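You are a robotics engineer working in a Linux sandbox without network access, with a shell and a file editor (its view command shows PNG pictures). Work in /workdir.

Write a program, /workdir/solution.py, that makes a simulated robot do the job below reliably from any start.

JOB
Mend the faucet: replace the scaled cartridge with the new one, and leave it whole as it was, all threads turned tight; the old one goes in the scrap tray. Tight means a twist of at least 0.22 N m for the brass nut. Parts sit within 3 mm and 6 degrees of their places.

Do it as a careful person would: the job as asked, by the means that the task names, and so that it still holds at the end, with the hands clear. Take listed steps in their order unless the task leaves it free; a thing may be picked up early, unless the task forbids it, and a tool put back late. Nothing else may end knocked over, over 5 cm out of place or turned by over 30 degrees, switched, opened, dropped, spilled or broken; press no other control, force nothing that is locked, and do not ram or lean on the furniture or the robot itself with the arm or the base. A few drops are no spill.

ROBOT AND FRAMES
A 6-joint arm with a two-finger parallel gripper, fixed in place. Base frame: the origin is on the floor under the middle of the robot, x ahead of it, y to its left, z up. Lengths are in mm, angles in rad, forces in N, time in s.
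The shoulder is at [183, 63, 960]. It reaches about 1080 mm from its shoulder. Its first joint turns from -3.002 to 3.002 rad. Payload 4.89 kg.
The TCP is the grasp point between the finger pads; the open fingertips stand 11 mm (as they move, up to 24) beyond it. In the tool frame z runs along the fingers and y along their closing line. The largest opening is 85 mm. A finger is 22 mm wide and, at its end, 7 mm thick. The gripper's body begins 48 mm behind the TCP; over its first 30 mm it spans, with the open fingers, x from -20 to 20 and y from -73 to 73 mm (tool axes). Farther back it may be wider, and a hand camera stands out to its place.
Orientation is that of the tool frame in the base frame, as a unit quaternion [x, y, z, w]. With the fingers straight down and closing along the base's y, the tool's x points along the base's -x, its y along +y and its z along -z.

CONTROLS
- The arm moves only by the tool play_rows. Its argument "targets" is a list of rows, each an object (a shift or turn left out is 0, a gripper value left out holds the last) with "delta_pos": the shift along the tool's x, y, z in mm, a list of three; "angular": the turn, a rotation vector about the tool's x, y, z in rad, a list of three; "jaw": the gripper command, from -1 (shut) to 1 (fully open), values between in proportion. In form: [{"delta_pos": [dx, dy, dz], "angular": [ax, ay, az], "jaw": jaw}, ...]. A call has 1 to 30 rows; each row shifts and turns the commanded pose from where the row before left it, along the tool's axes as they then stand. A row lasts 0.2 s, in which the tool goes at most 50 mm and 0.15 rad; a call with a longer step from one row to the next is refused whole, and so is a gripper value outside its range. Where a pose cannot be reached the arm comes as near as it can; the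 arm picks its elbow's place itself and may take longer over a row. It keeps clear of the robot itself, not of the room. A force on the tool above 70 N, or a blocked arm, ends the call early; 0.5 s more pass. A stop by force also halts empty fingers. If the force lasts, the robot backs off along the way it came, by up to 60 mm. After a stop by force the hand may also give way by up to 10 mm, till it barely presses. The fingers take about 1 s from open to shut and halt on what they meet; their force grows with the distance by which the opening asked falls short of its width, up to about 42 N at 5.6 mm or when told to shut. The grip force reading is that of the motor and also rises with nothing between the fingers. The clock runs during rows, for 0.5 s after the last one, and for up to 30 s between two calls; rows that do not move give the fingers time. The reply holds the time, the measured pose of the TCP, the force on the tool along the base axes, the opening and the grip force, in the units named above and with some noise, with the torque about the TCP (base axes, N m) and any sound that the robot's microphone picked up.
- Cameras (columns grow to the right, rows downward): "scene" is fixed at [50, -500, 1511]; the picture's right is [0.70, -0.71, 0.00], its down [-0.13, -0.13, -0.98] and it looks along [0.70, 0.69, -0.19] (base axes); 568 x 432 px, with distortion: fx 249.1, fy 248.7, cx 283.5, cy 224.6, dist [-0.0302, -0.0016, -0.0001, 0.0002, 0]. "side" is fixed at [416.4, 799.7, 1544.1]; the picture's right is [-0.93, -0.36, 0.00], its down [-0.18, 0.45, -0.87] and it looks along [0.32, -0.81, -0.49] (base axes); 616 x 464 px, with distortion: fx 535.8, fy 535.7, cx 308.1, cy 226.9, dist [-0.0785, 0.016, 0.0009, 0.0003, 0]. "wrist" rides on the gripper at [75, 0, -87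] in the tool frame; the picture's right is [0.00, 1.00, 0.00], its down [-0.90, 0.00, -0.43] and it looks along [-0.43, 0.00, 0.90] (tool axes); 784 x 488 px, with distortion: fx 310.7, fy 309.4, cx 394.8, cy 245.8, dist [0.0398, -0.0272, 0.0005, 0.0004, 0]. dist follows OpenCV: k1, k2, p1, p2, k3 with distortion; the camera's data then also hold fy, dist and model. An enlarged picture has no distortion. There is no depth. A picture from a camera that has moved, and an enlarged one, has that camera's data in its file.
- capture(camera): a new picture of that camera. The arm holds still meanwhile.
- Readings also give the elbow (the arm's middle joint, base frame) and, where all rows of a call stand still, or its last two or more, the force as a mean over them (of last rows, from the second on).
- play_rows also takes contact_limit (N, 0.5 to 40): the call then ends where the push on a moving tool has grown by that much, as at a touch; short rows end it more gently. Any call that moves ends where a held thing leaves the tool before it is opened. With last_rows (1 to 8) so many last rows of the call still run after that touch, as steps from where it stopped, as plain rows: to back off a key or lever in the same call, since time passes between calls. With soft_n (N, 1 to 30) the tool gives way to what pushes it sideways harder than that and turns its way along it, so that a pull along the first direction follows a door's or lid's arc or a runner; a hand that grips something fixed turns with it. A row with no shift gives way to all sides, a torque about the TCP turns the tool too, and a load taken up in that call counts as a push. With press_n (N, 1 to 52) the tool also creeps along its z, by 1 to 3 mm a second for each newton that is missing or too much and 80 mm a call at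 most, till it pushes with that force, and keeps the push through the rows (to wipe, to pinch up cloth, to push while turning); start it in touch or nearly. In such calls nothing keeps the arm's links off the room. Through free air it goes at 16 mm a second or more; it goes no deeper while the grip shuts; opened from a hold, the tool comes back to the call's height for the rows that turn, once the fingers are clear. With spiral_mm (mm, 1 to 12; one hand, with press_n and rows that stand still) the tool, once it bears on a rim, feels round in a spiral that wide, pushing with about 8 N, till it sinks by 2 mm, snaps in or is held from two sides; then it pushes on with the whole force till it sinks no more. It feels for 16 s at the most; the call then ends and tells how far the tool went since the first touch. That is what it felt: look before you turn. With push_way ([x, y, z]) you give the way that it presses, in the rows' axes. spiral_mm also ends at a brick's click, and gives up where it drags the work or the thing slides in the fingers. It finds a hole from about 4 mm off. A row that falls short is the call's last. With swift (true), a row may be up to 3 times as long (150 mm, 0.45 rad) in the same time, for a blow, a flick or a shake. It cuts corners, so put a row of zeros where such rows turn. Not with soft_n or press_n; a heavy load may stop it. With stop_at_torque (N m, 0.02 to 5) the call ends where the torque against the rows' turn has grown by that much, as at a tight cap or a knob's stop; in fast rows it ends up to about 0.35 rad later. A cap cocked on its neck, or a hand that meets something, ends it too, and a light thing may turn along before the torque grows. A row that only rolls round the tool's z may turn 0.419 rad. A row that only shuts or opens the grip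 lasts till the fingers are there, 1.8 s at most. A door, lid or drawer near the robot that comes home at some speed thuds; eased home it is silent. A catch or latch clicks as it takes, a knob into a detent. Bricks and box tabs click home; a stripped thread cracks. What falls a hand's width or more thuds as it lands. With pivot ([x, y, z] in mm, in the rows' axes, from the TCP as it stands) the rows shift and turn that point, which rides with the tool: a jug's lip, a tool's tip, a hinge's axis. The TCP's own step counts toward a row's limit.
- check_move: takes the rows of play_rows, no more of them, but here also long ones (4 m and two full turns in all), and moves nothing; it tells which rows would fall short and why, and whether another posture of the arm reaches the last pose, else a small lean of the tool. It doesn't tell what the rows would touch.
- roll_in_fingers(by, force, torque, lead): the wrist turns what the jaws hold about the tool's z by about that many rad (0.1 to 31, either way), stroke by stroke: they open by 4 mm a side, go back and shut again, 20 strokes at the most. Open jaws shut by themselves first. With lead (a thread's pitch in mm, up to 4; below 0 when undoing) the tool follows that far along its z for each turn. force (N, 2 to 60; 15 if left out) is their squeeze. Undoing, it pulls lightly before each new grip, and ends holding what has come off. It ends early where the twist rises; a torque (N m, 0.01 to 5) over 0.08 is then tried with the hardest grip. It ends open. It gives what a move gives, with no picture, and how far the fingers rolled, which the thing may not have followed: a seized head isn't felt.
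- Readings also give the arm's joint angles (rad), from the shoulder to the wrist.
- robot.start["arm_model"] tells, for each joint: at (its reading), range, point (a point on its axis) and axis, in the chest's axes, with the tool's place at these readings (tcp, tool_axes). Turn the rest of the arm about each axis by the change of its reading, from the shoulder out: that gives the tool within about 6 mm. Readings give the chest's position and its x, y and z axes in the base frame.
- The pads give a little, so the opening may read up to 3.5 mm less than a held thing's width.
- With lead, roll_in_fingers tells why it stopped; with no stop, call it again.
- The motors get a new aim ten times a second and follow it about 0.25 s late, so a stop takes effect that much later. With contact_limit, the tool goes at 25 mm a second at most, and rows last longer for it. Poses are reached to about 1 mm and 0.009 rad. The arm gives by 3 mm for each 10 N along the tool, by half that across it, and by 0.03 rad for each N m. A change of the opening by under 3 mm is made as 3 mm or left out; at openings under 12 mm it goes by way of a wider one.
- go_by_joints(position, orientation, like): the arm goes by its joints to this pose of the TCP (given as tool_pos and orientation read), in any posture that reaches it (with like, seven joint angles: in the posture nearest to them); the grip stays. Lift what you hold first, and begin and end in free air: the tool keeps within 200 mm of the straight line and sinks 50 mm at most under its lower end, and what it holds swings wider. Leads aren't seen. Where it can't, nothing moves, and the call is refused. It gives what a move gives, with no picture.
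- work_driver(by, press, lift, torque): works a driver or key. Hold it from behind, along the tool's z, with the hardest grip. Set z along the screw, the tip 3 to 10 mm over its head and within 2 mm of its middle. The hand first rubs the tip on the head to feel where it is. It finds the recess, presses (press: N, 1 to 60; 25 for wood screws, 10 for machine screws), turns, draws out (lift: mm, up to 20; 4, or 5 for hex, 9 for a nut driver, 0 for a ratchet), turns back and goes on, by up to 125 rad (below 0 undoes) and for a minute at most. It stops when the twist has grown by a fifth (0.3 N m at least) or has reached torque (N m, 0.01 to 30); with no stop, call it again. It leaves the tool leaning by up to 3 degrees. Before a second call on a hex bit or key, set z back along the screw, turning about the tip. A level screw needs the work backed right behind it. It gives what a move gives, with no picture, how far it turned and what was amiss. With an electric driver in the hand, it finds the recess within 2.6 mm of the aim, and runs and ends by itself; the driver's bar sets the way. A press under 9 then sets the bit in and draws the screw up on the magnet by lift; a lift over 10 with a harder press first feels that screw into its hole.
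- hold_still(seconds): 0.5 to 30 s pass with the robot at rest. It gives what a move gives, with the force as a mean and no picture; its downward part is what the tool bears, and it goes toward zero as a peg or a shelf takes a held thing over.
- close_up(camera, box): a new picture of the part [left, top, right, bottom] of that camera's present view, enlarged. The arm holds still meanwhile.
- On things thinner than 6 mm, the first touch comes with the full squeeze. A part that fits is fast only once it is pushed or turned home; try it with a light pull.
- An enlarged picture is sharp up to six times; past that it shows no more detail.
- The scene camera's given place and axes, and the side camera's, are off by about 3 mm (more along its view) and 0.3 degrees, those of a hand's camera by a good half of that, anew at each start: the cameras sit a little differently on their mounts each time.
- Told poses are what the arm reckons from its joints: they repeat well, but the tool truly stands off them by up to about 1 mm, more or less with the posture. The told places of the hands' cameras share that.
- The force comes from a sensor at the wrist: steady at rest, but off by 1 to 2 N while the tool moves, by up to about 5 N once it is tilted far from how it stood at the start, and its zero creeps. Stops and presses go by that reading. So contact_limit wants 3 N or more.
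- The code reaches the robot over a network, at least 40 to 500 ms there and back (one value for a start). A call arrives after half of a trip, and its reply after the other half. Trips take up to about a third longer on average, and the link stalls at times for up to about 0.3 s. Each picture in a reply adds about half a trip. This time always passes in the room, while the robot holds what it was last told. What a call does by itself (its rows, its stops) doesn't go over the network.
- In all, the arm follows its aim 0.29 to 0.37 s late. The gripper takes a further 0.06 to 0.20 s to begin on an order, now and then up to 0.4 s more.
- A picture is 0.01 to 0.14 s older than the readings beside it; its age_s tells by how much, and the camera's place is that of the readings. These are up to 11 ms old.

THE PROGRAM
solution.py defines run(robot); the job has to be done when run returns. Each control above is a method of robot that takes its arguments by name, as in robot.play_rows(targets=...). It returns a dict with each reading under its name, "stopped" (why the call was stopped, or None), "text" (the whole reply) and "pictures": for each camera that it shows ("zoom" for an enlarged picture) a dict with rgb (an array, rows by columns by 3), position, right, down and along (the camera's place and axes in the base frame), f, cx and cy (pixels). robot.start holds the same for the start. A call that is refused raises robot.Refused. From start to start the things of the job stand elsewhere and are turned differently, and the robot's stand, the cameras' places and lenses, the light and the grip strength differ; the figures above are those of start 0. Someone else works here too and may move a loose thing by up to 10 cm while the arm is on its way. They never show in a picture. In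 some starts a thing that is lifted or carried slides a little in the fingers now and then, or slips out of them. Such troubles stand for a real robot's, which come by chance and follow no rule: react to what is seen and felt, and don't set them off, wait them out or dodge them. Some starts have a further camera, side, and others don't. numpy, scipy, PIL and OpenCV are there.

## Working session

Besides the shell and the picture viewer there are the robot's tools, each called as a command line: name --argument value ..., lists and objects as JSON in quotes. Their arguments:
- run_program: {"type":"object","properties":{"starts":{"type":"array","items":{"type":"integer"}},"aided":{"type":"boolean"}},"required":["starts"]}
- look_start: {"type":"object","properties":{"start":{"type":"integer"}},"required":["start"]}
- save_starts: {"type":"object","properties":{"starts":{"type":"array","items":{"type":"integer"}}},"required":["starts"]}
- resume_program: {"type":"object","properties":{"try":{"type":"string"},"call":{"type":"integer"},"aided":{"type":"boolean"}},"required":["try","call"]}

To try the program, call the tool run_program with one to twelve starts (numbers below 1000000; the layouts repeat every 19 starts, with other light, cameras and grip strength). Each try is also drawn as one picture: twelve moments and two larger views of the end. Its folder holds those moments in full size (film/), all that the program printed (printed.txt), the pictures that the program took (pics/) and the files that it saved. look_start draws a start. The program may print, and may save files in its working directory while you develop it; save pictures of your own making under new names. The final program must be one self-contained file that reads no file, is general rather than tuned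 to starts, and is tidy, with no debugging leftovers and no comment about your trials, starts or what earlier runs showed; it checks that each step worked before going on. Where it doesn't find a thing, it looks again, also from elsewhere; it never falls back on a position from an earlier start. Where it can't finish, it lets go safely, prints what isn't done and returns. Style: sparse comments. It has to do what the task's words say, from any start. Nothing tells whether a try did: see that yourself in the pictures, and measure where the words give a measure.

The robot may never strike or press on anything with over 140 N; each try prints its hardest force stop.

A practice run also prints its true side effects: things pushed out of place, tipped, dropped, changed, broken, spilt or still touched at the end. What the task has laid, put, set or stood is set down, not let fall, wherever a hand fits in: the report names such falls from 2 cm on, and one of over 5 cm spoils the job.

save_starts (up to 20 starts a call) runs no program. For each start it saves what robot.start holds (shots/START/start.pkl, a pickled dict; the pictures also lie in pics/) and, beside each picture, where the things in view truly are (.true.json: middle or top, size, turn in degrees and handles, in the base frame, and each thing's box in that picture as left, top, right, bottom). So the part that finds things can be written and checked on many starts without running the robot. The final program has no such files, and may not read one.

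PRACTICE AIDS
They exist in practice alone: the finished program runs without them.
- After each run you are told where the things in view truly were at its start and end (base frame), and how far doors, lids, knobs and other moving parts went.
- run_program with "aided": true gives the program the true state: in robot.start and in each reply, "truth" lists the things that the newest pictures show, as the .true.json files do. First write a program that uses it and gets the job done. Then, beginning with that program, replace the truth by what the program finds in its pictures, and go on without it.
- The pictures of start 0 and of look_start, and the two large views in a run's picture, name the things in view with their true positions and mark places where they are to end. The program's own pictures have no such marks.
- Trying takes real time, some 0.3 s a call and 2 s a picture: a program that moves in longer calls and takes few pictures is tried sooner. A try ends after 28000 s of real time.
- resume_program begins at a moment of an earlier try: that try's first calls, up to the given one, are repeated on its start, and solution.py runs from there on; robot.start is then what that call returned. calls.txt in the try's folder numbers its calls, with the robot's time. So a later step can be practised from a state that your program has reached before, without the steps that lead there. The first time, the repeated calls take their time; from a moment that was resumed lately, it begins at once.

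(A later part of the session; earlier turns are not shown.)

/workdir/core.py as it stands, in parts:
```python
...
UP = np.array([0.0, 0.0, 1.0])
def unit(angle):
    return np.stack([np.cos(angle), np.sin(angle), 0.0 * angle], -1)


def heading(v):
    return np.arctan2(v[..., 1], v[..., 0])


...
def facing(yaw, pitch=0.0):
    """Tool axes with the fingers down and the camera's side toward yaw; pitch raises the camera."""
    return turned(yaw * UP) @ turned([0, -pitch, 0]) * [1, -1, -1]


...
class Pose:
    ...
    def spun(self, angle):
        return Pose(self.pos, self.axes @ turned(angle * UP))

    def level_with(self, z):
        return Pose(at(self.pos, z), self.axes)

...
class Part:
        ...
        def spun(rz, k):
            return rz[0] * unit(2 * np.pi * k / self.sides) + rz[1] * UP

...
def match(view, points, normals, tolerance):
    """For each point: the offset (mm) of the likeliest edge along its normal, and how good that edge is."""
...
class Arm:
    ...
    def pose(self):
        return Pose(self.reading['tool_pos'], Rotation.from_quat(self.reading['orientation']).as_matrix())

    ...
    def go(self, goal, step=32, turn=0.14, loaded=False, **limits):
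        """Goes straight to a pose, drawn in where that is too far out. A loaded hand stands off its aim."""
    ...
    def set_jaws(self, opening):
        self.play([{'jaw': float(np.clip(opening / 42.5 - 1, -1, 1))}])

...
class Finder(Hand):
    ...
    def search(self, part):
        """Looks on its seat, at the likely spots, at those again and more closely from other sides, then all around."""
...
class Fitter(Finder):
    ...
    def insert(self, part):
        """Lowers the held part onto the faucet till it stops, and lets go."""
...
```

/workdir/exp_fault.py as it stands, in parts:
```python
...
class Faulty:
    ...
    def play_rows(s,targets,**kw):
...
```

resume_program --try "runs/032_start117" --call 321

```text
start 117: the program ran to its end; ended at 998 s after 275 calls; force stops 0; side effects: none; picture: runs/042_start117/film.png
truly, at the start (base frame, mm): new cartridge middle [721.0, 461.0, 917.0], turned -66.0 degrees; faucet dome middle [590.0, 492.0, 990.0], turned -45.0 degrees; faucet lever middle [566.0, 515.0, 1034.0], turned -45.0 degrees; scaled cartridge middle [590.0, 492.0, 995.0], turned -45.0 degrees; scrap tray top [357.0, 704.0, 884.0], turned 45.0 degrees
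truly, at the end (base frame, mm): faucet dome middle [590.0, 491.0, 990.0], turned -45.0 degrees; faucet lever middle [566.0, 515.0, 1034.0], turned -44.0 degrees; scaled cartridge middle [364.0, 711.0, 921.0], turned -30.0 degrees; scrap tray top [357.0, 704.0, 884.0], turned 45.0 degrees; kitchen faucet middle [544.0, 537.0, 942.0], turned -45.0 degrees; toe kick panel middle [686.0, 658.0, 888.0], turned -45.0 degrees; left batten screw middle [837.0, 484.0, 910.0], slid to 22.0 (shut 0.0, open 22.0); charged battery gauge button middle [708.0, 772.0, 895.0], slid to -0.0 (shut 0.0, open 2.0); left cleat screw middle [917.0, 549.0, 932.0], slid to 0.0 (shut 0.0, open 22.0); scrap tray middle [357.0, 704.0, 894.0], turned 45.0 degrees; glue block middle [537.0, 820.0, 897.0], turned -40.0 degrees; salvaged batten middle [912.0, 403.0, 899.0], turned -47.0 degrees; charged battery middle [740.0, 826.0, 906.0], turned -138.0 degrees; middle cleat screw middle [990.0, 481.0, 932.0], slid to 0.0 (shut 0.0, open 22.0); hanging cleat middle [990.0, 481.0, 899.0], turned -43.0 degrees
truly, parts that move: left batten screw slides from 0 (shut) to 22 (open) mm: 22 at the start, 22 to 22 on the way, 22 at the end; charged battery gauge button slides from 0 (shut) to 2 (open) mm: -0 at the start, -0 to -0 on the way, -0 at the end; left cleat screw slides from 0 (shut) to 22 (open) mm: 0 at the start, 0 to 0 on the way, 0 at the end; glue gun trigger slides from 0 (shut) to 12 (open) mm: -0 at the start, -0 to -0 on the way, -0 at the end; middle cleat screw slides from 0 (shut) to 22 (open) mm: 0 at the start, 0 to 0 on the way, 0 at the end
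pop@-0.3 
fine: snap@22.1 pop@1.2 FAIL 
fine: snap@22.0 pop@1.3 FAIL 
fine: snap@18.0 pop@0.8 FAIL 
fine: snap@22.2 OK reset 
fine: OK reset 
slowin: OK reset 
slowin: OK reset 
slowin: OK reset 
slowin: OK reset 
slowin: OK reset 
hard: OK reset 
hard: OK reset 
hard: OK reset 
hard: OK reset 
hard: OK reset
```

```bash
cd /workdir; cat > solution.py <<'EOF'
import numpy as np
def run(robot):
    S={'h':''}
    def p(rows,**k):
        r=robot.play_rows(targets=rows,**k); h=r.get('heard') or ''
        if h: print('%s@%.1f'%(h,r['wrist_force'][2]),end=' '); S['h']+=h
        S['r']=r; return r
    F=lambda: S['r']['wrist_force'][2]
    snapped=lambda: S['h'].rfind('snap')>S['h'].rfind('pop')
    jaw=lambda mm: p([{'jaw':mm/42.5-1}])
    def goz(z,step=4):
        d=S['r']['tool_pos'][2]-z; n=int(abs(d)/step)+1; p([{'delta_pos':[0,0,d/n]}]*n)
    def press(step,rows,extra=0,op=0):
        jaw(op); goz(1068); goz(1065,1)
        while not snapped() and F()<45: p([{'delta_pos':[0,0,step]}]*rows)
        while F()<extra: p([{'delta_pos':[0,0,1]}]*3)
    def reset():
        if snapped():
            jaw(52); goz(1040.5); jaw(0); mx=0
            while snapped() and F()>-40: mx=F(); p([{'delta_pos':[0,0,-1]}]*2)
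            print('reset(%.0f)'%mx,end=' ')
            goz(1042,1); jaw(52); goz(1080)
    def ease(fine):
        n=int((F()-8)/1.9)
        if n>0: p([{'delta_pos':[0,0,-1]}]*n)
        while F()>0.8: p([{'delta_pos':[0,0,-fine]}])
        p([{'delta_pos':[0,0,-1]}]*3); p([{'delta_pos':[0,0,-4]}]*3)
    def plain():
        p([{'delta_pos':[0,0,-1.5]}]*int(F()/1.9/1.5+2)); p([{'delta_pos':[0,0,-4]}]*3)
    def grip():
        jaw(52); goz(1040.5); jaw(0); n=0
        while not snapped() and F()<45 and n<12: p([{'delta_pos':[0,0,1]}]*3); n+=1
        print('z=%.1f'%S['r']['tool_pos'][2],end=' ')
        p([{'delta_pos':[0,0,-1]}]*int(F()/1.9)); print('F=%.1f'%F(),end=' '); jaw(52); goz(1080)
    p([{'delta_pos':[0,0,-30]}]); print()
    for name,fn in [('grip',grip),('wide',lambda:(press(1,3,0,16),plain())),('hard',lambda:(press(1,3,42),plain())),('slowin',lambda:(press(0.7,1),plain()))]:
        for i in range(5):
            print(name,end=': '); fn(); print('OK' if snapped() else 'FAIL',end=' '); reset(); print()
EOF
```

```text
(no output)
```

resume_program --try "runs/032_start117" --call 321

```text
start 117: the program ran to its end; ended at 1332 s after 435 calls; force stops 0; side effects: none; picture: runs/043_start117/film.png
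truly, at the start (base frame, mm): new cartridge middle [721.0, 461.0, 917.0], turned -66.0 degrees; faucet dome middle [590.0, 492.0, 990.0], turned -45.0 degrees; faucet lever middle [566.0, 515.0, 1034.0], turned -45.0 degrees; scaled cartridge middle [590.0, 492.0, 995.0], turned -45.0 degrees; scrap tray top [357.0, 704.0, 884.0], turned 45.0 degrees
truly, at the end (base frame, mm): faucet dome middle [590.0, 491.0, 990.0], turned -45.0 degrees; faucet lever middle [572.0, 519.0, 1035.0], turned -58.0 degrees; scaled cartridge middle [364.0, 711.0, 921.0], turned -30.0 degrees; scrap tray top [357.0, 704.0, 884.0], turned 45.0 degrees; kitchen faucet middle [544.0, 537.0, 942.0], turned -46.0 degrees; toe kick panel middle [686.0, 658.0, 888.0], turned -45.0 degrees; left batten screw middle [837.0, 484.0, 910.0], slid to 22.0 (shut 0.0, open 22.0); charged battery gauge button middle [708.0, 772.0, 895.0], slid to -0.0 (shut 0.0, open 2.0); left cleat screw middle [917.0, 549.0, 932.0], slid to 0.0 (shut 0.0, open 22.0); scrap tray middle [357.0, 704.0, 894.0], turned 45.0 degrees; salvaged batten middle [912.0, 403.0, 899.0], turned -47.0 degrees; glue block middle [537.0, 820.0, 897.0], turned -40.0 degrees; charged battery middle [740.0, 826.0, 906.0], turned -138.0 degrees; hanging cleat middle [990.0, 481.0, 899.0], turned -43.0 degrees
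truly, parts that move: left batten screw slides from 0 (shut) to 22 (open) mm: 22 at the start, 22 to 22 on the way, 22 at the end; charged battery gauge button slides from 0 (shut) to 2 (open) mm: -0 at the start, -0 to -0 on the way, -0 at the end; left cleat screw slides from 0 (shut) to 22 (open) mm: 0 at the start, 0 to 0 on the way, 0 at the end; glue gun trigger slides from 0 (shut) to 12 (open) mm: -0 at the start, -0 to -0 on the way, -0 at the end
pop@-0.3 
grip: snap@22.5 z=1040.9 F=1.9 OK pop@-0.5 reset(0) 
grip: snap@20.4 z=1039.5 F=1.9 pop@0.4 FAIL 
grip: snap@22.3 z=1041.1 F=2.5 OK pop@-2.2 reset(-5) 
grip: snap@20.6 z=1038.9 F=2.3 OK pop@-0.7 reset(-10) 
grip: snap@21.4 z=1039.2 F=0.5 OK pop@-2.3 reset(-6) 
wide: snap@20.3 OK pop@-1.7 reset(-13) 
wide: snap@17.9 OK pop@-1.7 reset(-13) 
wide: snap@20.2 OK pop@-0.1 reset(-8) 
wide: snap@19.5 OK pop@-1.2 reset(-6) 
wide: snap@18.6 OK pop@-3.1 reset(-10) 
hard: snap@24.0 OK pop@-1.8 reset(-14) 
hard: snap@18.4 OK pop@-1.9 reset(-13) 
hard: snap@18.2 OK pop@-1.2 reset(-13) 
hard: snap@19.6 OK pop@-1.8 reset(-13) 
hard: snap@18.0 OK pop@-2.3 reset(-14) 
slowin: snap@17.7 OK pop@-1.5 reset(-9) 
slowin: snap@18.5 OK pop@-2.5 reset(-15) 
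slowin: snap@18.9 OK pop@-0.3 reset(-14) 
slowin: snap@18.6 OK pop@-1.0 reset(-6) 
slowin: snap@18.5 OK pop@-0.8 reset(-7)
```

```bash
cd /workdir; cat > solution.py <<'EOF'
import numpy as np
def run(robot):
    S={'h':'snap'}
    def p(rows,**k):
        r=robot.play_rows(targets=rows,**k); h=r.get('heard') or ''
        if h: print('%s@%.1f'%(h,r['wrist_force'][2]),end=' '); S['h']+=h
        S['r']=r; return r
    F=lambda: S['r']['wrist_force'][2]
    snapped=lambda: S['h'].rfind('snap')>S['h'].rfind('pop')
    jaw=lambda mm: p([{'jaw':mm/42.5-1}])
    def goz(z,step=4):
        d=S['r']['tool_pos'][2]-z; n=int(abs(d)/step)+1; p([{'delta_pos':[0,0,d/n]}]*n)
    def plain():
        p([{'delta_pos':[0,0,-1.5]}]*int(F()/1.9/1.5+2)); p([{'delta_pos':[0,0,-4]}]*3)
    p([{}])
    for i in range(5):
        while F()<42: p([{'delta_pos':[0,0,1]}]*3)
        print(S['r']['tool_pos'],end=' '); plain(); print('OK' if snapped() else 'FAIL')
        if snapped(): break
        goz(1068); goz(1065,1)
    jaw(52); goz(1040.5); jaw(0); mx=0
    while snapped() and F()>-40: mx=F(); p([{'delta_pos':[0,0,-1]}]*2)
    print('pull(%.0f)'%mx)
EOF
```

```text
(no output)
```

resume_program --try "runs/032_start117" --call 321

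```text
start 117: the program ran to its end; ended at 721 s after 60 calls; force stops 0; side effects: faucet lever is still touched; picture: runs/044_start117/film.png
truly, at the start (base frame, mm): new cartridge middle [721.0, 461.0, 917.0], turned -66.0 degrees; faucet dome middle [590.0, 492.0, 990.0], turned -45.0 degrees; faucet lever middle [566.0, 515.0, 1034.0], turned -45.0 degrees; scaled cartridge middle [590.0, 492.0, 995.0], turned -45.0 degrees; scrap tray top [357.0, 704.0, 884.0], turned 45.0 degrees
truly, at the end (base frame, mm): faucet dome middle [590.0, 491.0, 990.0], turned -45.0 degrees; faucet lever middle [564.0, 514.0, 1032.0], turned -42.0 degrees; scaled cartridge middle [364.0, 711.0, 921.0], turned -30.0 degrees; scrap tray top [357.0, 704.0, 884.0], turned 45.0 degrees; kitchen faucet middle [544.0, 537.0, 942.0], turned -45.0 degrees; toe kick panel middle [686.0, 658.0, 888.0], turned -45.0 degrees; charged battery gauge button middle [708.0, 772.0, 895.0], slid to -0.0 (shut 0.0, open 2.0); left cleat screw middle [917.0, 549.0, 932.0], slid to 0.0 (shut 0.0, open 22.0); scrap tray middle [357.0, 704.0, 894.0], turned 45.0 degrees; glue block middle [537.0, 820.0, 897.0], turned -40.0 degrees; salvaged batten middle [912.0, 403.0, 899.0], turned -47.0 degrees; charged battery middle [740.0, 826.0, 906.0], turned -138.0 degrees; hanging cleat middle [990.0, 481.0, 899.0], turned -43.0 degrees; glue gun trigger middle [961.0, 738.0, 1015.0], slid to -0.0 (shut 0.0, open 12.0)
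truly, parts that move: left batten screw slides from 0 (shut) to 22 (open) mm: 22 at the start, 22 to 22 on the way, 22 at the end; charged battery gauge button slides from 0 (shut) to 2 (open) mm: -0 at the start, -0 to -0 on the way, -0 at the end; left cleat screw slides from 0 (shut) to 22 (open) mm: 0 at the start, 0 to 0 on the way, 0 at the end; glue gun trigger slides from 0 (shut) to 12 (open) mm: -0 at the start, -0 to -0 on the way, -0 at the end
[588.6, 489.9, 1064.6] pop@-0.3 FAIL
snap@18.3 [588.9, 490.0, 1064.5] pop@0.1 FAIL
snap@18.4 [589.1, 490.2, 1064.2] pop@-0.2 FAIL
snap@18.4 [588.6, 490.0, 1064.5] pop@0.1 FAIL
snap@22.2 [589.3, 489.9, 1064.3] pop@0.3 FAIL
pull(0)
```

```bash
cd /workdir; cat > exp_lever.py <<'EOF'
import numpy as np
from core import *
def run(robot, plan):
    class A(Arm):
        def __init__(s,robot):
            s.robot,s.reading,s.heard=robot,robot.start,'snap'; s.aim=s.pose
    a=A(robot)
    F=lambda: a.reading['wrist_force'][2]
    axes=facing(heading(a.pose.axes[:,0])); c=np.array([589.0,490.7,0])
    P=lambda z,d=0*UP: Pose(c+z*UP+d,axes)
    a.go(a.aim+30*UP)
    def reset(d):
        a.go(P(1085)); a.set_jaws(52); a.go(P(1040.5),step=8); a.set_jaws(0); mx=0
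        while a.snapped and F()>-40: mx=F(); a.go(a.aim+1.5*UP,step=1,loaded=True)
        print('pull %.0f'%mx)
        a.go(P(1042),step=2); a.go(P(1042,d),step=1,loaded=True); f=a.reading['wrist_force']; print('shift',d.round(1)[:2],f,end=' ')
        a.set_jaws(52); a.go(P(1085),step=8)
    def press():
        a.set_jaws(0); a.go(P(1070)); a.go(P(1057),step=2,contact_limit=4)
        while not a.snapped and F()<45: a.go(a.aim+-3*UP,step=1,loaded=True)
        print(a.reading['tool_pos'],a.reading['wrist_force'],end=' ')
    def plain():
        a.go(a.aim.level_with(a.pose.pos[2]+2),step=1.5,loaded=True); a.go(a.aim+12*UP,step=5)
    def wiggle(n=10,r=1.5):
        a.go(a.aim+(F()-n)/1.9*UP,step=1.5,loaded=True); o=a.aim
        for k in range(5): a.go(o+r*unit(k*np.pi/2),step=1,loaded=True)
        a.go(o,step=1,loaded=True); print(a.reading['wrist_force'],end=' ')
        plain()
    for name,d in plan:
        reset(np.array(d,float)); press(); dict(plain=plain,wiggle=wiggle)[name](); print(name,'OK' if a.snapped else 'FAIL',end=' ')
EOF
cat > solution.py <<'EOF'
import sys; sys.path.insert(0,'/workdir')
import exp_lever
def run(robot):
    D=[(0,0,0),(2.5,0,0),(0,2.5,0),(-2.5,0,0),(0,-2.5,0),(1.8,1.8,0),(-1.8,-1.8,0),(1.8,-1.8,0),(-1.8,1.8,0)]
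    exp_lever.run(robot,[('plain',d) for d in D]+[('wiggle',d) for d in D])
EOF
```

```text
(no output)
```

resume_program --try "runs/032_start117" --call 321

```text
start 117: the program ran to its end; ended at 1268 s after 431 calls; force stops 0; side effects: none; picture: runs/045_start117/film.png
truly, at the start (base frame, mm): new cartridge middle [721.0, 461.0, 917.0], turned -66.0 degrees; faucet dome middle [590.0, 492.0, 990.0], turned -45.0 degrees; faucet lever middle [566.0, 515.0, 1034.0], turned -45.0 degrees; scaled cartridge middle [590.0, 492.0, 995.0], turned -45.0 degrees; scrap tray top [357.0, 704.0, 884.0], turned 45.0 degrees
truly, at the end (base frame, mm): faucet dome middle [590.0, 491.0, 990.0], turned -45.0 degrees; faucet lever middle [569.0, 517.0, 1034.0], turned -53.0 degrees; scaled cartridge middle [364.0, 711.0, 921.0], turned -30.0 degrees; scrap tray top [357.0, 704.0, 884.0], turned 45.0 degrees; kitchen faucet middle [544.0, 537.0, 942.0], turned -46.0 degrees; toe kick panel middle [686.0, 658.0, 888.0], turned -45.0 degrees; left batten screw middle [837.0, 484.0, 910.0], slid to 22.0 (shut 0.0, open 22.0); charged battery gauge button middle [708.0, 772.0, 895.0], slid to -0.0 (shut 0.0, open 2.0); left cleat screw middle [917.0, 549.0, 932.0], slid to 0.0 (shut 0.0, open 22.0); scrap tray middle [357.0, 704.0, 894.0], turned 45.0 degrees; glue block middle [537.0, 820.0, 897.0], turned -40.0 degrees; salvaged batten middle [912.0, 403.0, 899.0], turned -47.0 degrees; charged battery middle [740.0, 826.0, 906.0], turned -138.0 degrees; middle cleat screw middle [990.0, 481.0, 932.0], slid to 0.0 (shut 0.0, open 22.0); hanging cleat middle [990.0, 481.0, 899.0], turned -43.0 degrees
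truly, parts that move: left batten screw slides from 0 (shut) to 22 (open) mm: 22 at the start, 22 to 22 on the way, 22 at the end; charged battery gauge button slides from 0 (shut) to 2 (open) mm: -0 at the start, -0 to -0 on the way, -0 at the end; left cleat screw slides from 0 (shut) to 22 (open) mm: 0 at the start, 0 to 0 on the way, 0 at the end; glue gun trigger slides from 0 (shut) to 12 (open) mm: -0 at the start, -0 to -0 on the way, -0 at the end; middle cleat screw slides from 0 (shut) to 22 (open) mm: 0 at the start, 0 to 0 on the way, 0 at the end
pull 0
shift [0. 0.] [0.2, 3.4, -1.8] [588.6, 490.2, 1065.1] [-1.1, -0.5, 21.3] plain FAIL pull 0
shift [2.5 0. ] [-3.6, 3.0, 0.4] [588.8, 490.2, 1065.4] [-1.3, -0.8, 21.1] plain FAIL pull 0
shift [0.  2.5] [1.5, -4.7, 1.0] [588.4, 490.6, 1065.2] [-1.2, -0.3, 20.8] plain FAIL pull 0
shift [-2.5  0. ] [8.6, 4.2, -1.9] [588.8, 490.2, 1064.3] [-0.7, -0.3, 23.7] plain FAIL pull 0
shift [ 0.  -2.5] [3.9, 9.3, -1.8] [588.6, 489.9, 1064.4] [-1.2, -0.2, 23.6] plain OK pull -7
shift [1.8 1.8] [-1.0, -1.8, -0.4] [588.8, 490.7, 1065.1] [-1.0, 0.2, 22.3] plain OK pull 0
shift [-1.8 -1.8] [8.0, 8.6, -2.1] [589.3, 489.9, 1065.1] [-0.2, 0.2, 1.1] plain OK pull -13
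shift [ 1.8 -1.8] [-1.8, 7.8, 1.2] [589.1, 490.1, 1065.1] [-1.1, -0.3, 21.5] plain OK pull -8
shift [-1.8  1.8] [5.1, -1.1, 1.1] [588.7, 490.8, 1065.1] [-1.4, -0.3, 21.3] plain OK pull -15
shift [0. 0.] [0.0, 3.1, 1.0] [589.2, 490.1, 1065.1] [0.4, -0.3, 20.5] [-0.3, 0.1, 10.8] wiggle OK pull -13
shift [2.5 0. ] [-3.2, 3.2, 0.8] [588.4, 490.2, 1065.2] [-2.0, -1.1, 22.2] [-0.9, -0.2, 8.4] wiggle OK pull -13
shift [0.  2.5] [2.7, -3.5, -0.5] [589.1, 490.1, 1065.0] [-2.0, -0.5, 20.8] [-1.5, 0.4, 10.2] wiggle OK pull -15
shift [-2.5  0. ] [7.9, 1.3, -0.5] [588.5, 490.6, 1065.0] [-0.2, -0.2, 21.5] [-0.4, -0.3, 10.1] wiggle OK pull -13
shift [ 0.  -2.5] [0.6, 9.0, -0.1] [588.7, 491.1, 1065.0] [-0.7, -0.1, 22.3] [-0.4, 0.0, 8.7] wiggle OK pull -15
shift [1.8 1.8] [-3.2, -2.4, 0.0] [588.8, 490.4, 1065.1] [-0.8, -0.1, 21.9] [-0.7, 0.1, 8.6] wiggle OK pull -12
shift [-1.8 -1.8] [6.3, 6.3, 0.5] [588.9, 490.9, 1065.2] [-0.8, 0.0, 21.7] [-0.6, 0.0, 10.5] wiggle OK pull -7
shift [ 1.8 -1.8] [-4.3, 8.2, 0.1] [589.2, 490.4, 1065.1] [-1.6, -0.2, 21.6] [-1.3, -0.1, 10.1] wiggle OK pull -16
shift [-1.8  1.8] [4.9, -1.6, -0.4] [588.6, 490.4, 1065.1] [-1.4, -0.4, 21.9] [-1.0, -0.3, 8.3] wiggle OK
```

```bash
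cd /workdir; cat > solution.py <<'EOF'
import sys; sys.path.insert(0,'/workdir')
import exp_lever
def run(robot):
    exp_lever.run(robot,[(n,(0,0,0)) for i in range(7) for n in ('wiggle','plain')])
EOF
```

```text
(no output)
```

resume_program --try "runs/032_start117" --call 321

```text
start 117: the program ran to its end; ended at 1138 s after 354 calls; force stops 0; side effects: none; picture: runs/046_start117/film.png
truly, at the start (base frame, mm): new cartridge middle [721.0, 461.0, 917.0], turned -66.0 degrees; faucet dome middle [590.0, 492.0, 990.0], turned -45.0 degrees; faucet lever middle [566.0, 515.0, 1034.0], turned -45.0 degrees; scaled cartridge middle [590.0, 492.0, 995.0], turned -45.0 degrees; scrap tray top [357.0, 704.0, 884.0], turned 45.0 degrees
truly, at the end (base frame, mm): faucet dome middle [590.0, 490.0, 990.0], turned -46.0 degrees; faucet lever middle [571.0, 518.0, 1034.0], turned -56.0 degrees; scaled cartridge middle [364.0, 711.0, 921.0], turned -30.0 degrees; scrap tray top [357.0, 704.0, 884.0], turned 45.0 degrees; kitchen faucet middle [544.0, 537.0, 942.0], turned -46.0 degrees; toe kick panel middle [686.0, 658.0, 888.0], turned -45.0 degrees; left batten screw middle [837.0, 484.0, 910.0], slid to 22.0 (shut 0.0, open 22.0); charged battery gauge button middle [708.0, 772.0, 895.0], slid to -0.0 (shut 0.0, open 2.0); left cleat screw middle [917.0, 549.0, 932.0], slid to 0.0 (shut 0.0, open 22.0); scrap tray middle [357.0, 704.0, 894.0], turned 45.0 degrees; salvaged batten middle [912.0, 403.0, 899.0], turned -47.0 degrees; glue block middle [537.0, 820.0, 897.0], turned -40.0 degrees; charged battery middle [740.0, 826.0, 906.0], turned -138.0 degrees; middle cleat screw middle [990.0, 481.0, 932.0], slid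 to 0.0 (shut 0.0, open 22.0); hanging cleat middle [990.0, 481.0, 899.0], turned -43.0 degrees
truly, parts that move: left batten screw slides from 0 (shut) to 22 (open) mm: 22 at the start, 22 to 22 on the way, 22 at the end; charged battery gauge button slides from 0 (shut) to 2 (open) mm: -0 at the start, -0 to -0 on the way, -0 at the end; left cleat screw slides from 0 (shut) to 22 (open) mm: 0 at the start, 0 to 0 on the way, 0 at the end; glue gun trigger slides from 0 (shut) to 12 (open) mm: -0 at the start, -0 to -0 on the way, -0 at the end; middle cleat screw slides from 0 (shut) to 22 (open) mm: 0 at the start, 0 to 0 on the way, 0 at the end
pull 0
shift [0. 0.] [0.2, 3.4, -1.8] [588.7, 490.4, 1064.9] [-0.9, -0.9, 21.3] [-0.2, -0.4, 10.3] wiggle OK pull -5
shift [0. 0.] [0.5, 3.6, 0.6] [588.9, 490.5, 1065.1] [-1.4, -0.5, 21.6] plain OK pull -13
shift [0. 0.] [-0.1, 3.1, 0.8] [589.2, 489.9, 1065.1] [-0.5, 0.3, 21.6] [-0.2, 0.3, 10.2] wiggle OK pull -15
shift [0. 0.] [0.5, 3.2, 0.8] [589.5, 490.4, 1065.1] [1.3, 0.4, 22.0] plain OK pull -14
shift [0. 0.] [1.2, 2.7, -0.2] [588.8, 490.4, 1065.1] [-0.8, 0.0, 21.8] [-0.9, 0.0, 10.6] wiggle OK pull -11
shift [0. 0.] [-0.4, -0.2, -0.5] [589.5, 490.2, 1065.1] [-0.4, 0.1, 21.6] plain OK pull -8
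shift [0. 0.] [0.1, 2.8, 0.4] [589.3, 490.3, 1065.2] [-1.1, -0.3, 21.6] [-1.2, -0.4, 10.0] wiggle OK pull -11
shift [0. 0.] [-0.2, 2.8, -0.4] [589.0, 490.5, 1065.1] [-1.2, 0.1, 22.1] plain OK pull -11
shift [0. 0.] [-0.5, 0.9, 1.1] [589.3, 490.7, 1065.1] [0.7, 0.2, 20.9] [-0.3, 0.2, 10.5] wiggle OK pull -15
shift [0. 0.] [-0.2, 2.7, -0.2] [589.0, 490.9, 1065.1] [-0.8, -0.3, 21.3] plain OK pull -14
shift [0. 0.] [0.3, 2.9, -0.1] [588.4, 489.9, 1065.1] [-0.6, 0.1, 21.5] [-0.3, 0.3, 10.5] wiggle OK pull -15
shift [0. 0.] [1.4, 4.1, -0.3] [589.3, 490.6, 1065.0] [-1.2, -0.3, 22.3] plain OK pull -16
shift [0. 0.] [-0.4, 0.7, -0.5] [588.5, 490.4, 1065.2] [-0.9, 0.4, 21.9] [-0.5, 0.4, 8.6] wiggle OK pull -18
shift [0. 0.] [-0.2, 0.1, -0.4] [589.3, 491.0, 1065.1] [-1.2, 0.0, 22.1] plain OK
```

```bash
cd /workdir; cat > solution.py <<'EOF'
import numpy as np
def run(robot):
    S={'h':'snap'}
    def p(rows,**k):
        r=robot.play_rows(targets=rows,**k); h=r.get('heard') or ''
        if h: print('%s@%.1f'%(h,r['wrist_force'][2]),end=' '); S['h']+=h
        S['r']=r; return r
    F=lambda: S['r']['wrist_force'][2]
    snapped=lambda: S['h'].rfind('snap')>S['h'].rfind('pop')
    jaw=lambda mm: p([{'jaw':mm/42.5-1}])
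    def goz(z,step=4):
        d=S['r']['tool_pos'][2]-z; n=int(abs(d)/step)+1; p([{'delta_pos':[0,0,d/n]}]*n)
    p([{}])
    for i in range(4):
        while not snapped(): p([{'delta_pos':[0,0,1]}]*3)
        n=int(F()/1.9)+2; pts=[np.array([1.5*np.cos(k*1.2),1.5*np.sin(k*1.2),-k*0.5]) for k in range(2*n)]; pts=[np.zeros(3)]+pts+[np.array([0,0,-n])]
        p([{'delta_pos':(b-a).tolist()} for a,b in zip(pts,pts[1:])][:30]); p([{'delta_pos':[0,0,-4]}]*3); print('OK' if snapped() else 'FAIL')
        if snapped(): break
        goz(1068); goz(1065,1)
    jaw(52); goz(1040.5); jaw(0); mx=0
    while snapped() and F()>-40: mx=F(); p([{'delta_pos':[0,0,-1]}]*2)
    print('pull(%.0f)'%mx)
EOF
```

```text
(no output)
```

resume_program --try "runs/032_start117" --call 321

```text
start 117: the program ran to its end; ended at 681 s after 30 calls; force stops 0; side effects: faucet lever is still touched; picture: runs/047_start117/film.png
truly, at the start (base frame, mm): new cartridge middle [721.0, 461.0, 917.0], turned -66.0 degrees; faucet dome middle [590.0, 492.0, 990.0], turned -45.0 degrees; faucet lever middle [566.0, 515.0, 1034.0], turned -45.0 degrees; scaled cartridge middle [590.0, 492.0, 995.0], turned -45.0 degrees; scrap tray top [357.0, 704.0, 884.0], turned 45.0 degrees
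truly, at the end (base frame, mm): faucet dome middle [590.0, 491.0, 990.0], turned -45.0 degrees; faucet lever middle [566.0, 515.0, 1033.0], turned -45.0 degrees; scaled cartridge middle [364.0, 711.0, 921.0], turned -30.0 degrees; scrap tray top [357.0, 704.0, 884.0], turned 45.0 degrees; kitchen faucet middle [544.0, 537.0, 942.0], turned -45.0 degrees; toe kick panel middle [686.0, 658.0, 888.0], turned -45.0 degrees; charged battery gauge button middle [708.0, 772.0, 895.0], slid to -0.0 (shut 0.0, open 2.0); scrap tray middle [357.0, 704.0, 894.0], turned 45.0 degrees; left cleat screw middle [917.0, 549.0, 932.0], slid to 0.0 (shut 0.0, open 22.0); glue block middle [537.0, 820.0, 897.0], turned -40.0 degrees; salvaged batten middle [912.0, 403.0, 899.0], turned -47.0 degrees; charged battery middle [740.0, 826.0, 906.0], turned -138.0 degrees; hanging cleat middle [990.0, 481.0, 899.0], turned -43.0 degrees; glue gun trigger middle [961.0, 738.0, 1015.0], slid to -0.0 (shut 0.0, open 12.0)
truly, parts that move: left batten screw slides from 0 (shut) to 22 (open) mm: 22 at the start, 22 to 22 on the way, 22 at the end; charged battery gauge button slides from 0 (shut) to 2 (open) mm: -0 at the start, -0 to -0 on the way, -0 at the end; left cleat screw slides from 0 (shut) to 22 (open) mm: 0 at the start, 0 to 0 on the way, 0 at the end; glue gun trigger slides from 0 (shut) to 12 (open) mm: -0 at the start, -0 to -0 on the way, -0 at the end
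pop@-0.3 FAIL
snap@18.7 pop@-0.1 FAIL
snap@22.1 pop@-0.5 FAIL
snap@17.9 pop@-0.6 FAIL
pull(0)
```

```bash
cd /workdir; cat > exp_lever.py <<'EOF'
import numpy as np
from core import *
def run(robot, plan):
    class A(Arm):
        def __init__(s,robot):
            s.robot,s.reading,s.heard=robot,robot.start,'snap'; s.aim=s.pose
    a=A(robot)
    F=lambda: a.reading['wrist_force'][2]
    axes=facing(heading(a.pose.axes[:,0])); c=np.array([589.0,490.7,0])
    P=lambda z,d=0*UP: Pose(c+z*UP+d,axes)
    a.go(a.aim+30*UP)
    def yaw():
        t=robot.capture(camera='wrist')['truth']
        t=[x for x in (t if isinstance(t,list) else t.values()) if 'lever' in str(x)]
        print({k:v for k,v in t[0].items() if k in('middle','turn','turn_deg')} if t else None,end=' ')
    def reset(d):
        a.go(P(1085)); a.set_jaws(52); a.go(P(1040.5),step=8); a.set_jaws(0); mx=0
        while a.snapped and F()>-40: mx=F(); a.go(a.aim+1*UP,step=1,loaded=True)
        print('pull %.0f'%mx)
        a.go(P(1042),step=2); a.go(P(1042).spun(-np.radians(d)),step=1,loaded=True)
        a.set_jaws(52); a.go(P(1085),step=8)
    def press():
        a.set_jaws(0); a.go(P(1070)); a.go(P(1057),step=2,contact_limit=4)
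        while not a.snapped and F()<45: a.go(a.aim+-3*UP,step=1,loaded=True)
        print(a.reading['tool_pos'][2],end=' ')
    def plain():
        a.go(a.aim.level_with(a.pose.pos[2]+2),step=1.5,loaded=True); a.go(a.aim+12*UP,step=5)
    for d in plan:
        reset(d); press(); plain(); yaw(); print('OK' if a.snapped else 'FAIL',end=' ')
EOF
cat > solution.py <<'EOF'
import sys; sys.path.insert(0,'/workdir')
import exp_lever
def run(robot):
    exp_lever.run(robot,[3]*12+[-2]*14)
EOF
python3 - <<'EOF'
import json,glob
f=sorted(glob.glob('/workdir/shots/*/pics/*wrist*.true.json'))[0]; print(f); print(open(f).read()[:600])
EOF
```

```text
/workdir/shots/0/pics/000_wrist.true.json
{"time_s": 0.0, "things": [{"name": "new cartridge", "centre": [738.0, -242.0, 917.0], "size": [35.0, 35.0, 74.0], "yaw": 56.0, "tilt": 0, "foot_top_z": [880.0, 954.0], "box": [375, 336, 392, 369]}, {"name": "faucet dome", "centre": [815.0, -70.0, 990.0], "size": [55.0, 55.0, 32.0], "yaw": -90.0, "tilt": 0, "foot_top_z": [974.0, 1006.0], "box": [453, 393, 484, 422]}, {"name": "faucet lever", "centre": [815.0, -37.0, 1034.0], "size": [108.0, 40.0, 37.0], "yaw": -90.0, "tilt": 0, "foot_top_z": [1015.0, 1052.0], "box": [461, 415, 524, 443]}, {"name": "scaled cartridge", "centre": [815.0, -70.0, 9
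```

```bash
cd /workdir; sed -i "s/print({k:v for k,v in t\[0\].items() if k in('middle','turn','turn_deg')} if t else None,end=' ')/print([t[0][k] for k in ('centre','yaw','tilt')] if t else None,end=' ')/" exp_lever.py; grep -n "t\[0\]" exp_lever.py; grep -n truth harness.py | head
```

```text
15:        print([t[0][k] for k in ('centre','yaw','tilt')] if t else None,end=' ')
18:    def __init__(s,r): s._r=r; s.start=r.start; s.Refused=r.Refused; s.truth={}; s.n=0
28:            T={t['name']:t for t in r.get('truth',[]) if 'centre' in t and 'size' in t}
30:                o=s.truth.get(n)
33:            s.truth.update(T)
36:                DATA.append(dict(tag='/'.join(STACK),n=s.n,pic=list(r['pictures'].values())[0],truth=T,mount=j and j.arm.mount,
```

resume_program --try "runs/032_start117" --call 321 --aided true

```text
start 117: the program ran to its end; ended at 1536 s after 607 calls; force stops 0; side effects: none; picture: runs/048_start117/film.png
truly, at the start (base frame, mm): new cartridge middle [721.0, 461.0, 917.0], turned -66.0 degrees; faucet dome middle [590.0, 492.0, 990.0], turned -45.0 degrees; faucet lever middle [566.0, 515.0, 1034.0], turned -45.0 degrees; scaled cartridge middle [590.0, 492.0, 995.0], turned -45.0 degrees; scrap tray top [357.0, 704.0, 884.0], turned 45.0 degrees
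truly, at the end (base frame, mm): faucet dome middle [590.0, 490.0, 990.0], turned -46.0 degrees; faucet lever middle [558.0, 504.0, 1031.0], turned -23.0 degrees; scaled cartridge middle [364.0, 711.0, 921.0], turned -30.0 degrees; scrap tray top [357.0, 704.0, 884.0], turned 45.0 degrees; kitchen faucet middle [544.0, 537.0, 942.0], turned -46.0 degrees; toe kick panel middle [686.0, 658.0, 888.0], turned -45.0 degrees; left batten screw middle [837.0, 484.0, 910.0], slid to 22.0 (shut 0.0, open 22.0); charged battery gauge button middle [708.0, 772.0, 895.0], slid to -0.0 (shut 0.0, open 2.0); left cleat screw middle [917.0, 549.0, 932.0], slid to 0.0 (shut 0.0, open 22.0); scrap tray middle [357.0, 704.0, 894.0], turned 45.0 degrees; glue block middle [537.0, 820.0, 897.0], turned -40.0 degrees; salvaged batten middle [912.0, 403.0, 899.0], turned -47.0 degrees; charged battery middle [740.0, 826.0, 906.0], turned -138.0 degrees; middle cleat screw middle [990.0, 481.0, 932.0], slid to 0.0 (shut 0.0, open 22.0); hanging cleat middle [990.0, 481.0, 899.0], turned -43.0 degrees
truly, parts that move: left batten screw slides from 0 (shut) to 22 (open) mm: 22 at the start, 22 to 22 on the way, 22 at the end; charged battery gauge button slides from 0 (shut) to 2 (open) mm: -0 at the start, -0 to -0 on the way, -0 at the end; left cleat screw slides from 0 (shut) to 22 (open) mm: 0 at the start, 0 to 0 on the way, 0 at the end; glue gun trigger slides from 0 (shut) to 12 (open) mm: -0 at the start, -0 to -0 on the way, -0 at the end; middle cleat screw slides from 0 (shut) to 22 (open) mm: 0 at the start, 0 to 0 on the way, 0 at the end
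pull 0
1065.1 [[564.0, 515.0, 1031.0], -43.0, 5] FAIL pull 0
1065.2 [[564.0, 513.0, 1034.0], -41.0, 0] OK pull -8
1065.2 [[563.0, 512.0, 1034.0], -38.0, 0] OK pull -11
1065.0 [[563.0, 511.0, 1034.0], -37.0, 0] OK pull -18
1065.2 [[562.0, 509.0, 1034.0], -34.0, 0] OK pull -12
1065.0 [[561.0, 507.0, 1034.0], -31.0, 0] OK pull -14
1065.0 [[560.0, 506.0, 1034.0], -27.0, 0] OK pull -12
1064.2 [[558.0, 505.0, 1031.0], -24.0, 5] FAIL pull 0
1064.2 [[557.0, 503.0, 1031.0], -21.0, 5] FAIL pull 0
1064.4 [[557.0, 501.0, 1031.0], -17.0, 5] FAIL pull 0
1064.4 [[556.0, 499.0, 1031.0], -14.0, 5] FAIL pull 0
1064.2 [[556.0, 497.0, 1031.0], -10.0, 5] FAIL pull 0
1064.3 [[556.0, 497.0, 1031.0], -10.0, 5] FAIL pull 0
1064.3 [[556.0, 497.0, 1031.0], -11.0, 5] FAIL pull 0
1064.4 [[556.0, 497.0, 1031.0], -12.0, 5] FAIL pull 0
1064.2 [[556.0, 497.0, 1031.0], -11.0, 5] FAIL pull 0
1064.5 [[556.0, 497.0, 1031.0], -11.0, 5] FAIL pull 0
1064.5 [[556.0, 498.0, 1031.0], -12.0, 4] FAIL pull 0
1064.3 [[556.0, 499.0, 1031.0], -14.0, 5] FAIL pull 0
1064.3 [[556.0, 500.0, 1031.0], -16.0, 5] FAIL pull 0
1064.2 [[557.0, 501.0, 1031.0], -17.0, 5] FAIL pull 0
1064.3 [[557.0, 501.0, 1031.0], -18.0, 5] FAIL pull 0
1064.3 [[557.0, 502.0, 1031.0], -19.0, 5] FAIL pull 0
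1064.5 [[557.0, 503.0, 1031.0], -20.0, 5] FAIL pull 0
1064.3 [[558.0, 504.0, 1031.0], -22.0, 5] FAIL pull 0
1064.4 [[558.0, 504.0, 1031.0], -23.0, 5] FAIL
```

```bash
cd /workdir; ls runs | wc -l; ls runs/032_start117; grep -n "TRUE" runs/032_start117/log.txt | tail -5 | cut -c1-200; sed -n 528,545p runs/032_start117/log.txt | cut -c1-170
```

```text
99
calls.txt
data.pkl
film
film.png
log.txt
pics
printed.txt
solution.py
677:          TRUE faucet lever [566.0, 516.0, 1032.0] yaw -46.0 tilt 2 [1012.0, 1053.0]
680:            TRUE faucet lever [566.0, 515.0, 1074.0] yaw -46.0 tilt 2 [1054.0, 1095.0]
684:          TRUE faucet lever [567.0, 513.0, 1066.0] yaw -45.0 tilt 2 [1046.0, 1087.0]
690:          TRUE faucet lever [567.0, 513.0, 1061.0] yaw -45.0 tilt 2 [1040.0, 1081.0]
692:          TRUE faucet lever [566.0, 515.0, 1035.0] yaw -45.0 tilt 0 [1017.0, 1054.0]
          TRUE faucet lever [567.0, 514.0, 1062.0] yaw -46.0 tilt 0 [1044.0, 1081.0]
     #306 26r {'contact_limit': 10} t=591.6 p=[589.0, 491.7, 1041.7] F=[0.4, 3.0, -0.1] Tz=0.01 op=40.0 gf=20.8 j6=1.351 ['stopped in row 18: the force on the tool change
          TRUE faucet lever [566.0, 515.0, 1035.0] yaw -47.0 tilt 0 [1016.0, 1054.0]
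   > release
     #307 1r  t=593.0 p=[589.0, 490.7, 1041.8] F=[-0.4, 0.5, -0.1] Tz=0.01 op=52.4 gf=0.0 j6=1.353 ['mean force: [-0.19, 1.19, -0.21]']
     #308 4r  t=594.6 p=[589.0, 490.9, 1097.2] F=[-0.5, 0.1, -0.6] Tz=-0.01 op=52.4 gf=0.0 j6=1.353 
   > press_home lever
     #309 1r  t=596.5 p=[589.0, 490.9, 1097.2] F=[-0.7, 0.4, -0.8] Tz=0.0 op=0.0 gf=34.5 j6=1.353 ['mean force: [-0.6, 0.45, -0.79]']
     #310 20r {'contact_limit': 4} t=600.7 p=[589.4, 491.0, 1066.2] F=[-0.3, 0.2, 1.1] Tz=0.01 op=0.0 gf=34.3 j6=1.353 ['stopped in row 18: the force on the tool changed 
     #311 3r  t=602.1 p=[589.3, 491.0, 1066.0] F=[-0.6, 0.0, 6.2] Tz=0.0 op=0.0 gf=33.1 j6=1.351 
     #312 3r  t=603.5 p=[589.4, 491.1, 1065.9] F=[-0.8, 0.3, 12.1] Tz=0.01 op=0.0 gf=33.4 j6=1.351 
     #313 3r  t=604.9 p=[589.3, 491.1, 1065.7] F=[-0.9, 0.1, 17.9] Tz=0.01 op=0.0 gf=32.8 j6=1.353 
     #314 3r  t=606.3 p=[589.3, 490.7, 1065.1] F=[2.2, 0.8, 21.3] Tz=0.02 op=0.0 gf=32.8 j6=1.351 ['heard: snap']
     #315 9r  t=608.9 p=[588.7, 490.8, 1066.7] F=[0.2, 0.2, -0.1] Tz=0.0 op=0.0 gf=35.1 j6=1.353 ['heard: pop']
          TRUE faucet lever [566.0, 516.0, 1031.0] yaw -46.0 tilt 5 [1008.0, 1054.0]
     #316 3r  t=610.4 p=[588.6, 490.5, 1078.7] F=[-0.3, 0.8, 0.0] Tz=0.01 op=0.0 gf=35.0 j6=1.353 
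     #317 11r {'contact_limit': 4} t=612.9 p=[588.9, 490.4, 1064.5] F=[0.2, -0.3, 0.8] Tz=0.01 op=0.0 gf=32.6 j6=1.351 ['stopped in row 10: the force on the tool changed 
          TRUE faucet lever [566.0, 516.0, 1033.0] yaw -46.0 tilt 0 [1014.0, 1052.0]
```

```bash
cd /workdir; cat > t36.py <<'EOF'
import glob,re
for d in sorted(glob.glob('runs/0*_start*')):
    try: L=open(d+'/log.txt').read().split('\n')
    except: continue
    cart=lev=None; inp=False; seq=''; zs=[]; rel=[]
    for l in L:
        m=re.search(r'TRUE new cartridge .* yaw (\S+)',l)
        if m: cart=float(m[1])
        m=re.search(r'TRUE faucet lever .* yaw (\S+)',l)
        if m: lev=float(m[1])
        if '> press_home' in l: inp='lever' in l
        elif re.match(r' {0,4}[><!]',l): inp=False
        if inp and 'heard' in l:
            h=re.search(r'heard: ([\w ,]+)',l)[1]; z=re.search(r'p=\[\S+, \S+, (\S+)\] F=\[\S+, \S+, (\S+)\]',l)
            seq+=' %s(%s,%s)'%(h,z[1][3:],z[2]) if 'snap' in h else ' POP'
            if not rel and cart is not None: rel=[cart,lev,(cart-lev)%360,(cart-lev)%90]
    if seq: print(d[5:],rel,seq[:110])
EOF
python3 t36.py
```

```text
023_start0 [69.0, -90.0, 159.0, 69.0]  snap(5.3,21.3)
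024_start1 [-130.0, -91.0, 321.0, 51.0]  snap(5.1,32.7)
024_start10 [46.0, -44.0, 90.0, 0.0]  snap(5.3,36.7)
024_start12 [-4.0, -92.0, 88.0, 88.0]  snap(5.4,24.5)
024_start2 [-20.0, -45.0, 25.0, 25.0]  snap(4.2,31.6)
024_start3 [70.0, -45.0, 115.0, 25.0]  snap(5.1,15.6)
024_start4 [-58.0, -46.0, 348.0, 78.0]  snap(5.1,35.6)
024_start5 [171.0, -135.0, 306.0, 36.0]  snap(5.3,23.7)
024_start6 [-92.0, -46.0, 314.0, 44.0]  snap(4.6,26.2)
024_start7 [-22.0, -45.0, 23.0, 23.0]  snap(5.3,33.1)
024_start8 [-23.0, -135.0, 112.0, 22.0]  snap(4.8,28.7) POP
025_start14 [-87.0, -44.0, 317.0, 47.0]  snap(5.6,27.1)
025_start17 [-35.0, -46.0, 11.0, 11.0]  snap(5.6,25.9)
025_start4 [78.0, -45.0, 123.0, 33.0]  snap(5.0,34.6) POP snap(4.5,31.7)
026_start13 [-90.0, -46.0, 316.0, 46.0]  snap(5.4,20.1) POP snap(4.8,20.9)
026_start18 [140.0, -46.0, 186.0, 6.0]  snap(5.5,14.5) POP snap(4.9,16.9)
026_start2 [-21.0, -47.0, 26.0, 26.0]  snap(4.2,29.8) POP snap(3.5,27.4)
026_start9 [-136.0, -46.0, 270.0, 0.0]  snap(4.4,18.5)
028_start104 [82.0, -46.0, 128.0, 38.0]  snap(5.2,23.8)
032_start109 [-69.0, -46.0, 337.0, 67.0]  snap(5.7,22.3)
032_start110 [-174.0, -46.0, 232.0, 52.0]  snap(4.9,22.1)
032_start111 [-121.0, -45.0, 284.0, 14.0]  snap(5.2,31.2)
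032_start113 [-158.0, -46.0, 248.0, 68.0]  snap(5.7,26.7) POP snap(5.1,28.6)
032_start114 [146.0, -91.0, 237.0, 57.0]  snap(5.4,27.7)
032_start115 [-131.0, -91.0, 320.0, 50.0]  snap(3.7,22.4)
032_start116 [-22.0, -45.0, 23.0, 23.0]  snap(5.0,19.8)
032_start117 [70.0, -47.0, 117.0, 27.0]  snap(5.1,21.3) POP snap(4.4,23.2) POP snap(4.4,23.6) POP snap(5.1,21.6) POP snap(4.1,23.8) POP snap(4.5,23.6)
032_start118 [-56.0, -45.0, 349.0, 79.0]  snap(5.1,23.8)
032_start119 [174.0, -136.0, 310.0, 40.0]  snap(5.1,34.7)
032_start120 [-91.0, -48.0, 317.0, 47.0]  snap(5.3,16.4) POP snap(4.5,16.0)
```

```bash
cd /workdir; cat > exp_lever.py <<'EOF'
import numpy as np
from core import *
def run(robot, plan):
    class A(Arm):
        def __init__(s,robot):
            s.robot,s.reading,s.heard=robot,robot.start,'snap'; s.aim=s.pose
    a=A(robot)
    F=lambda: a.reading['wrist_force'][2]
    axes=facing(heading(a.pose.axes[:,0])); c=np.array([589.0,490.7,0])
    P=lambda z,d=0*UP: Pose(c+z*UP+d,axes)
    a.go(a.aim+30*UP)
    def reset():
        if a.snapped:
            a.go(P(1085)); a.set_jaws(52); a.go(P(1040.5),step=8); a.set_jaws(0); mx=0
            while a.snapped and F()>-40: mx=F(); a.go(a.aim+1*UP,step=1,loaded=True)
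            print('pull %.0f'%mx,end='')
            a.go(P(1042),step=2); a.go(P(1042).spun(-0.014),step=1,loaded=True)
            a.set_jaws(52); a.go(P(1085),step=8)
        print()
    def press(d):
        a.set_jaws(0); a.go(P(1070)); a.go(P(1057),step=2,contact_limit=4)
        while F()<3: a.go(a.aim+-1*UP,step=1,loaded=True)
        if d is not None:
            u=unit(np.radians(d-45)); a.go(a.aim+2.5*u,step=0.8,loaded=True); print('drag',d,a.reading['wrist_force'],end=' ')
        while not a.snapped and F()<45: a.go(a.aim+-3*UP,step=1,loaded=True)
        print(a.reading['tool_pos'],a.reading['wrist_force'],a.reading['torque'],end=' ')
    def plain():
        a.go(a.aim.level_with(a.pose.pos[2]+2),step=1.5,loaded=True); a.go(a.aim+12*UP,step=5)
    for d in plan:
        reset(); press(d); plain(); print('OK' if a.snapped else 'FAIL',end=' ')
EOF
cat > solution.py <<'EOF'
import sys; sys.path.insert(0,'/workdir')
import exp_lever
def run(robot):
    exp_lever.run(robot,[None,0,90,180,270]*4)
EOF
```

```text
(no output)
```

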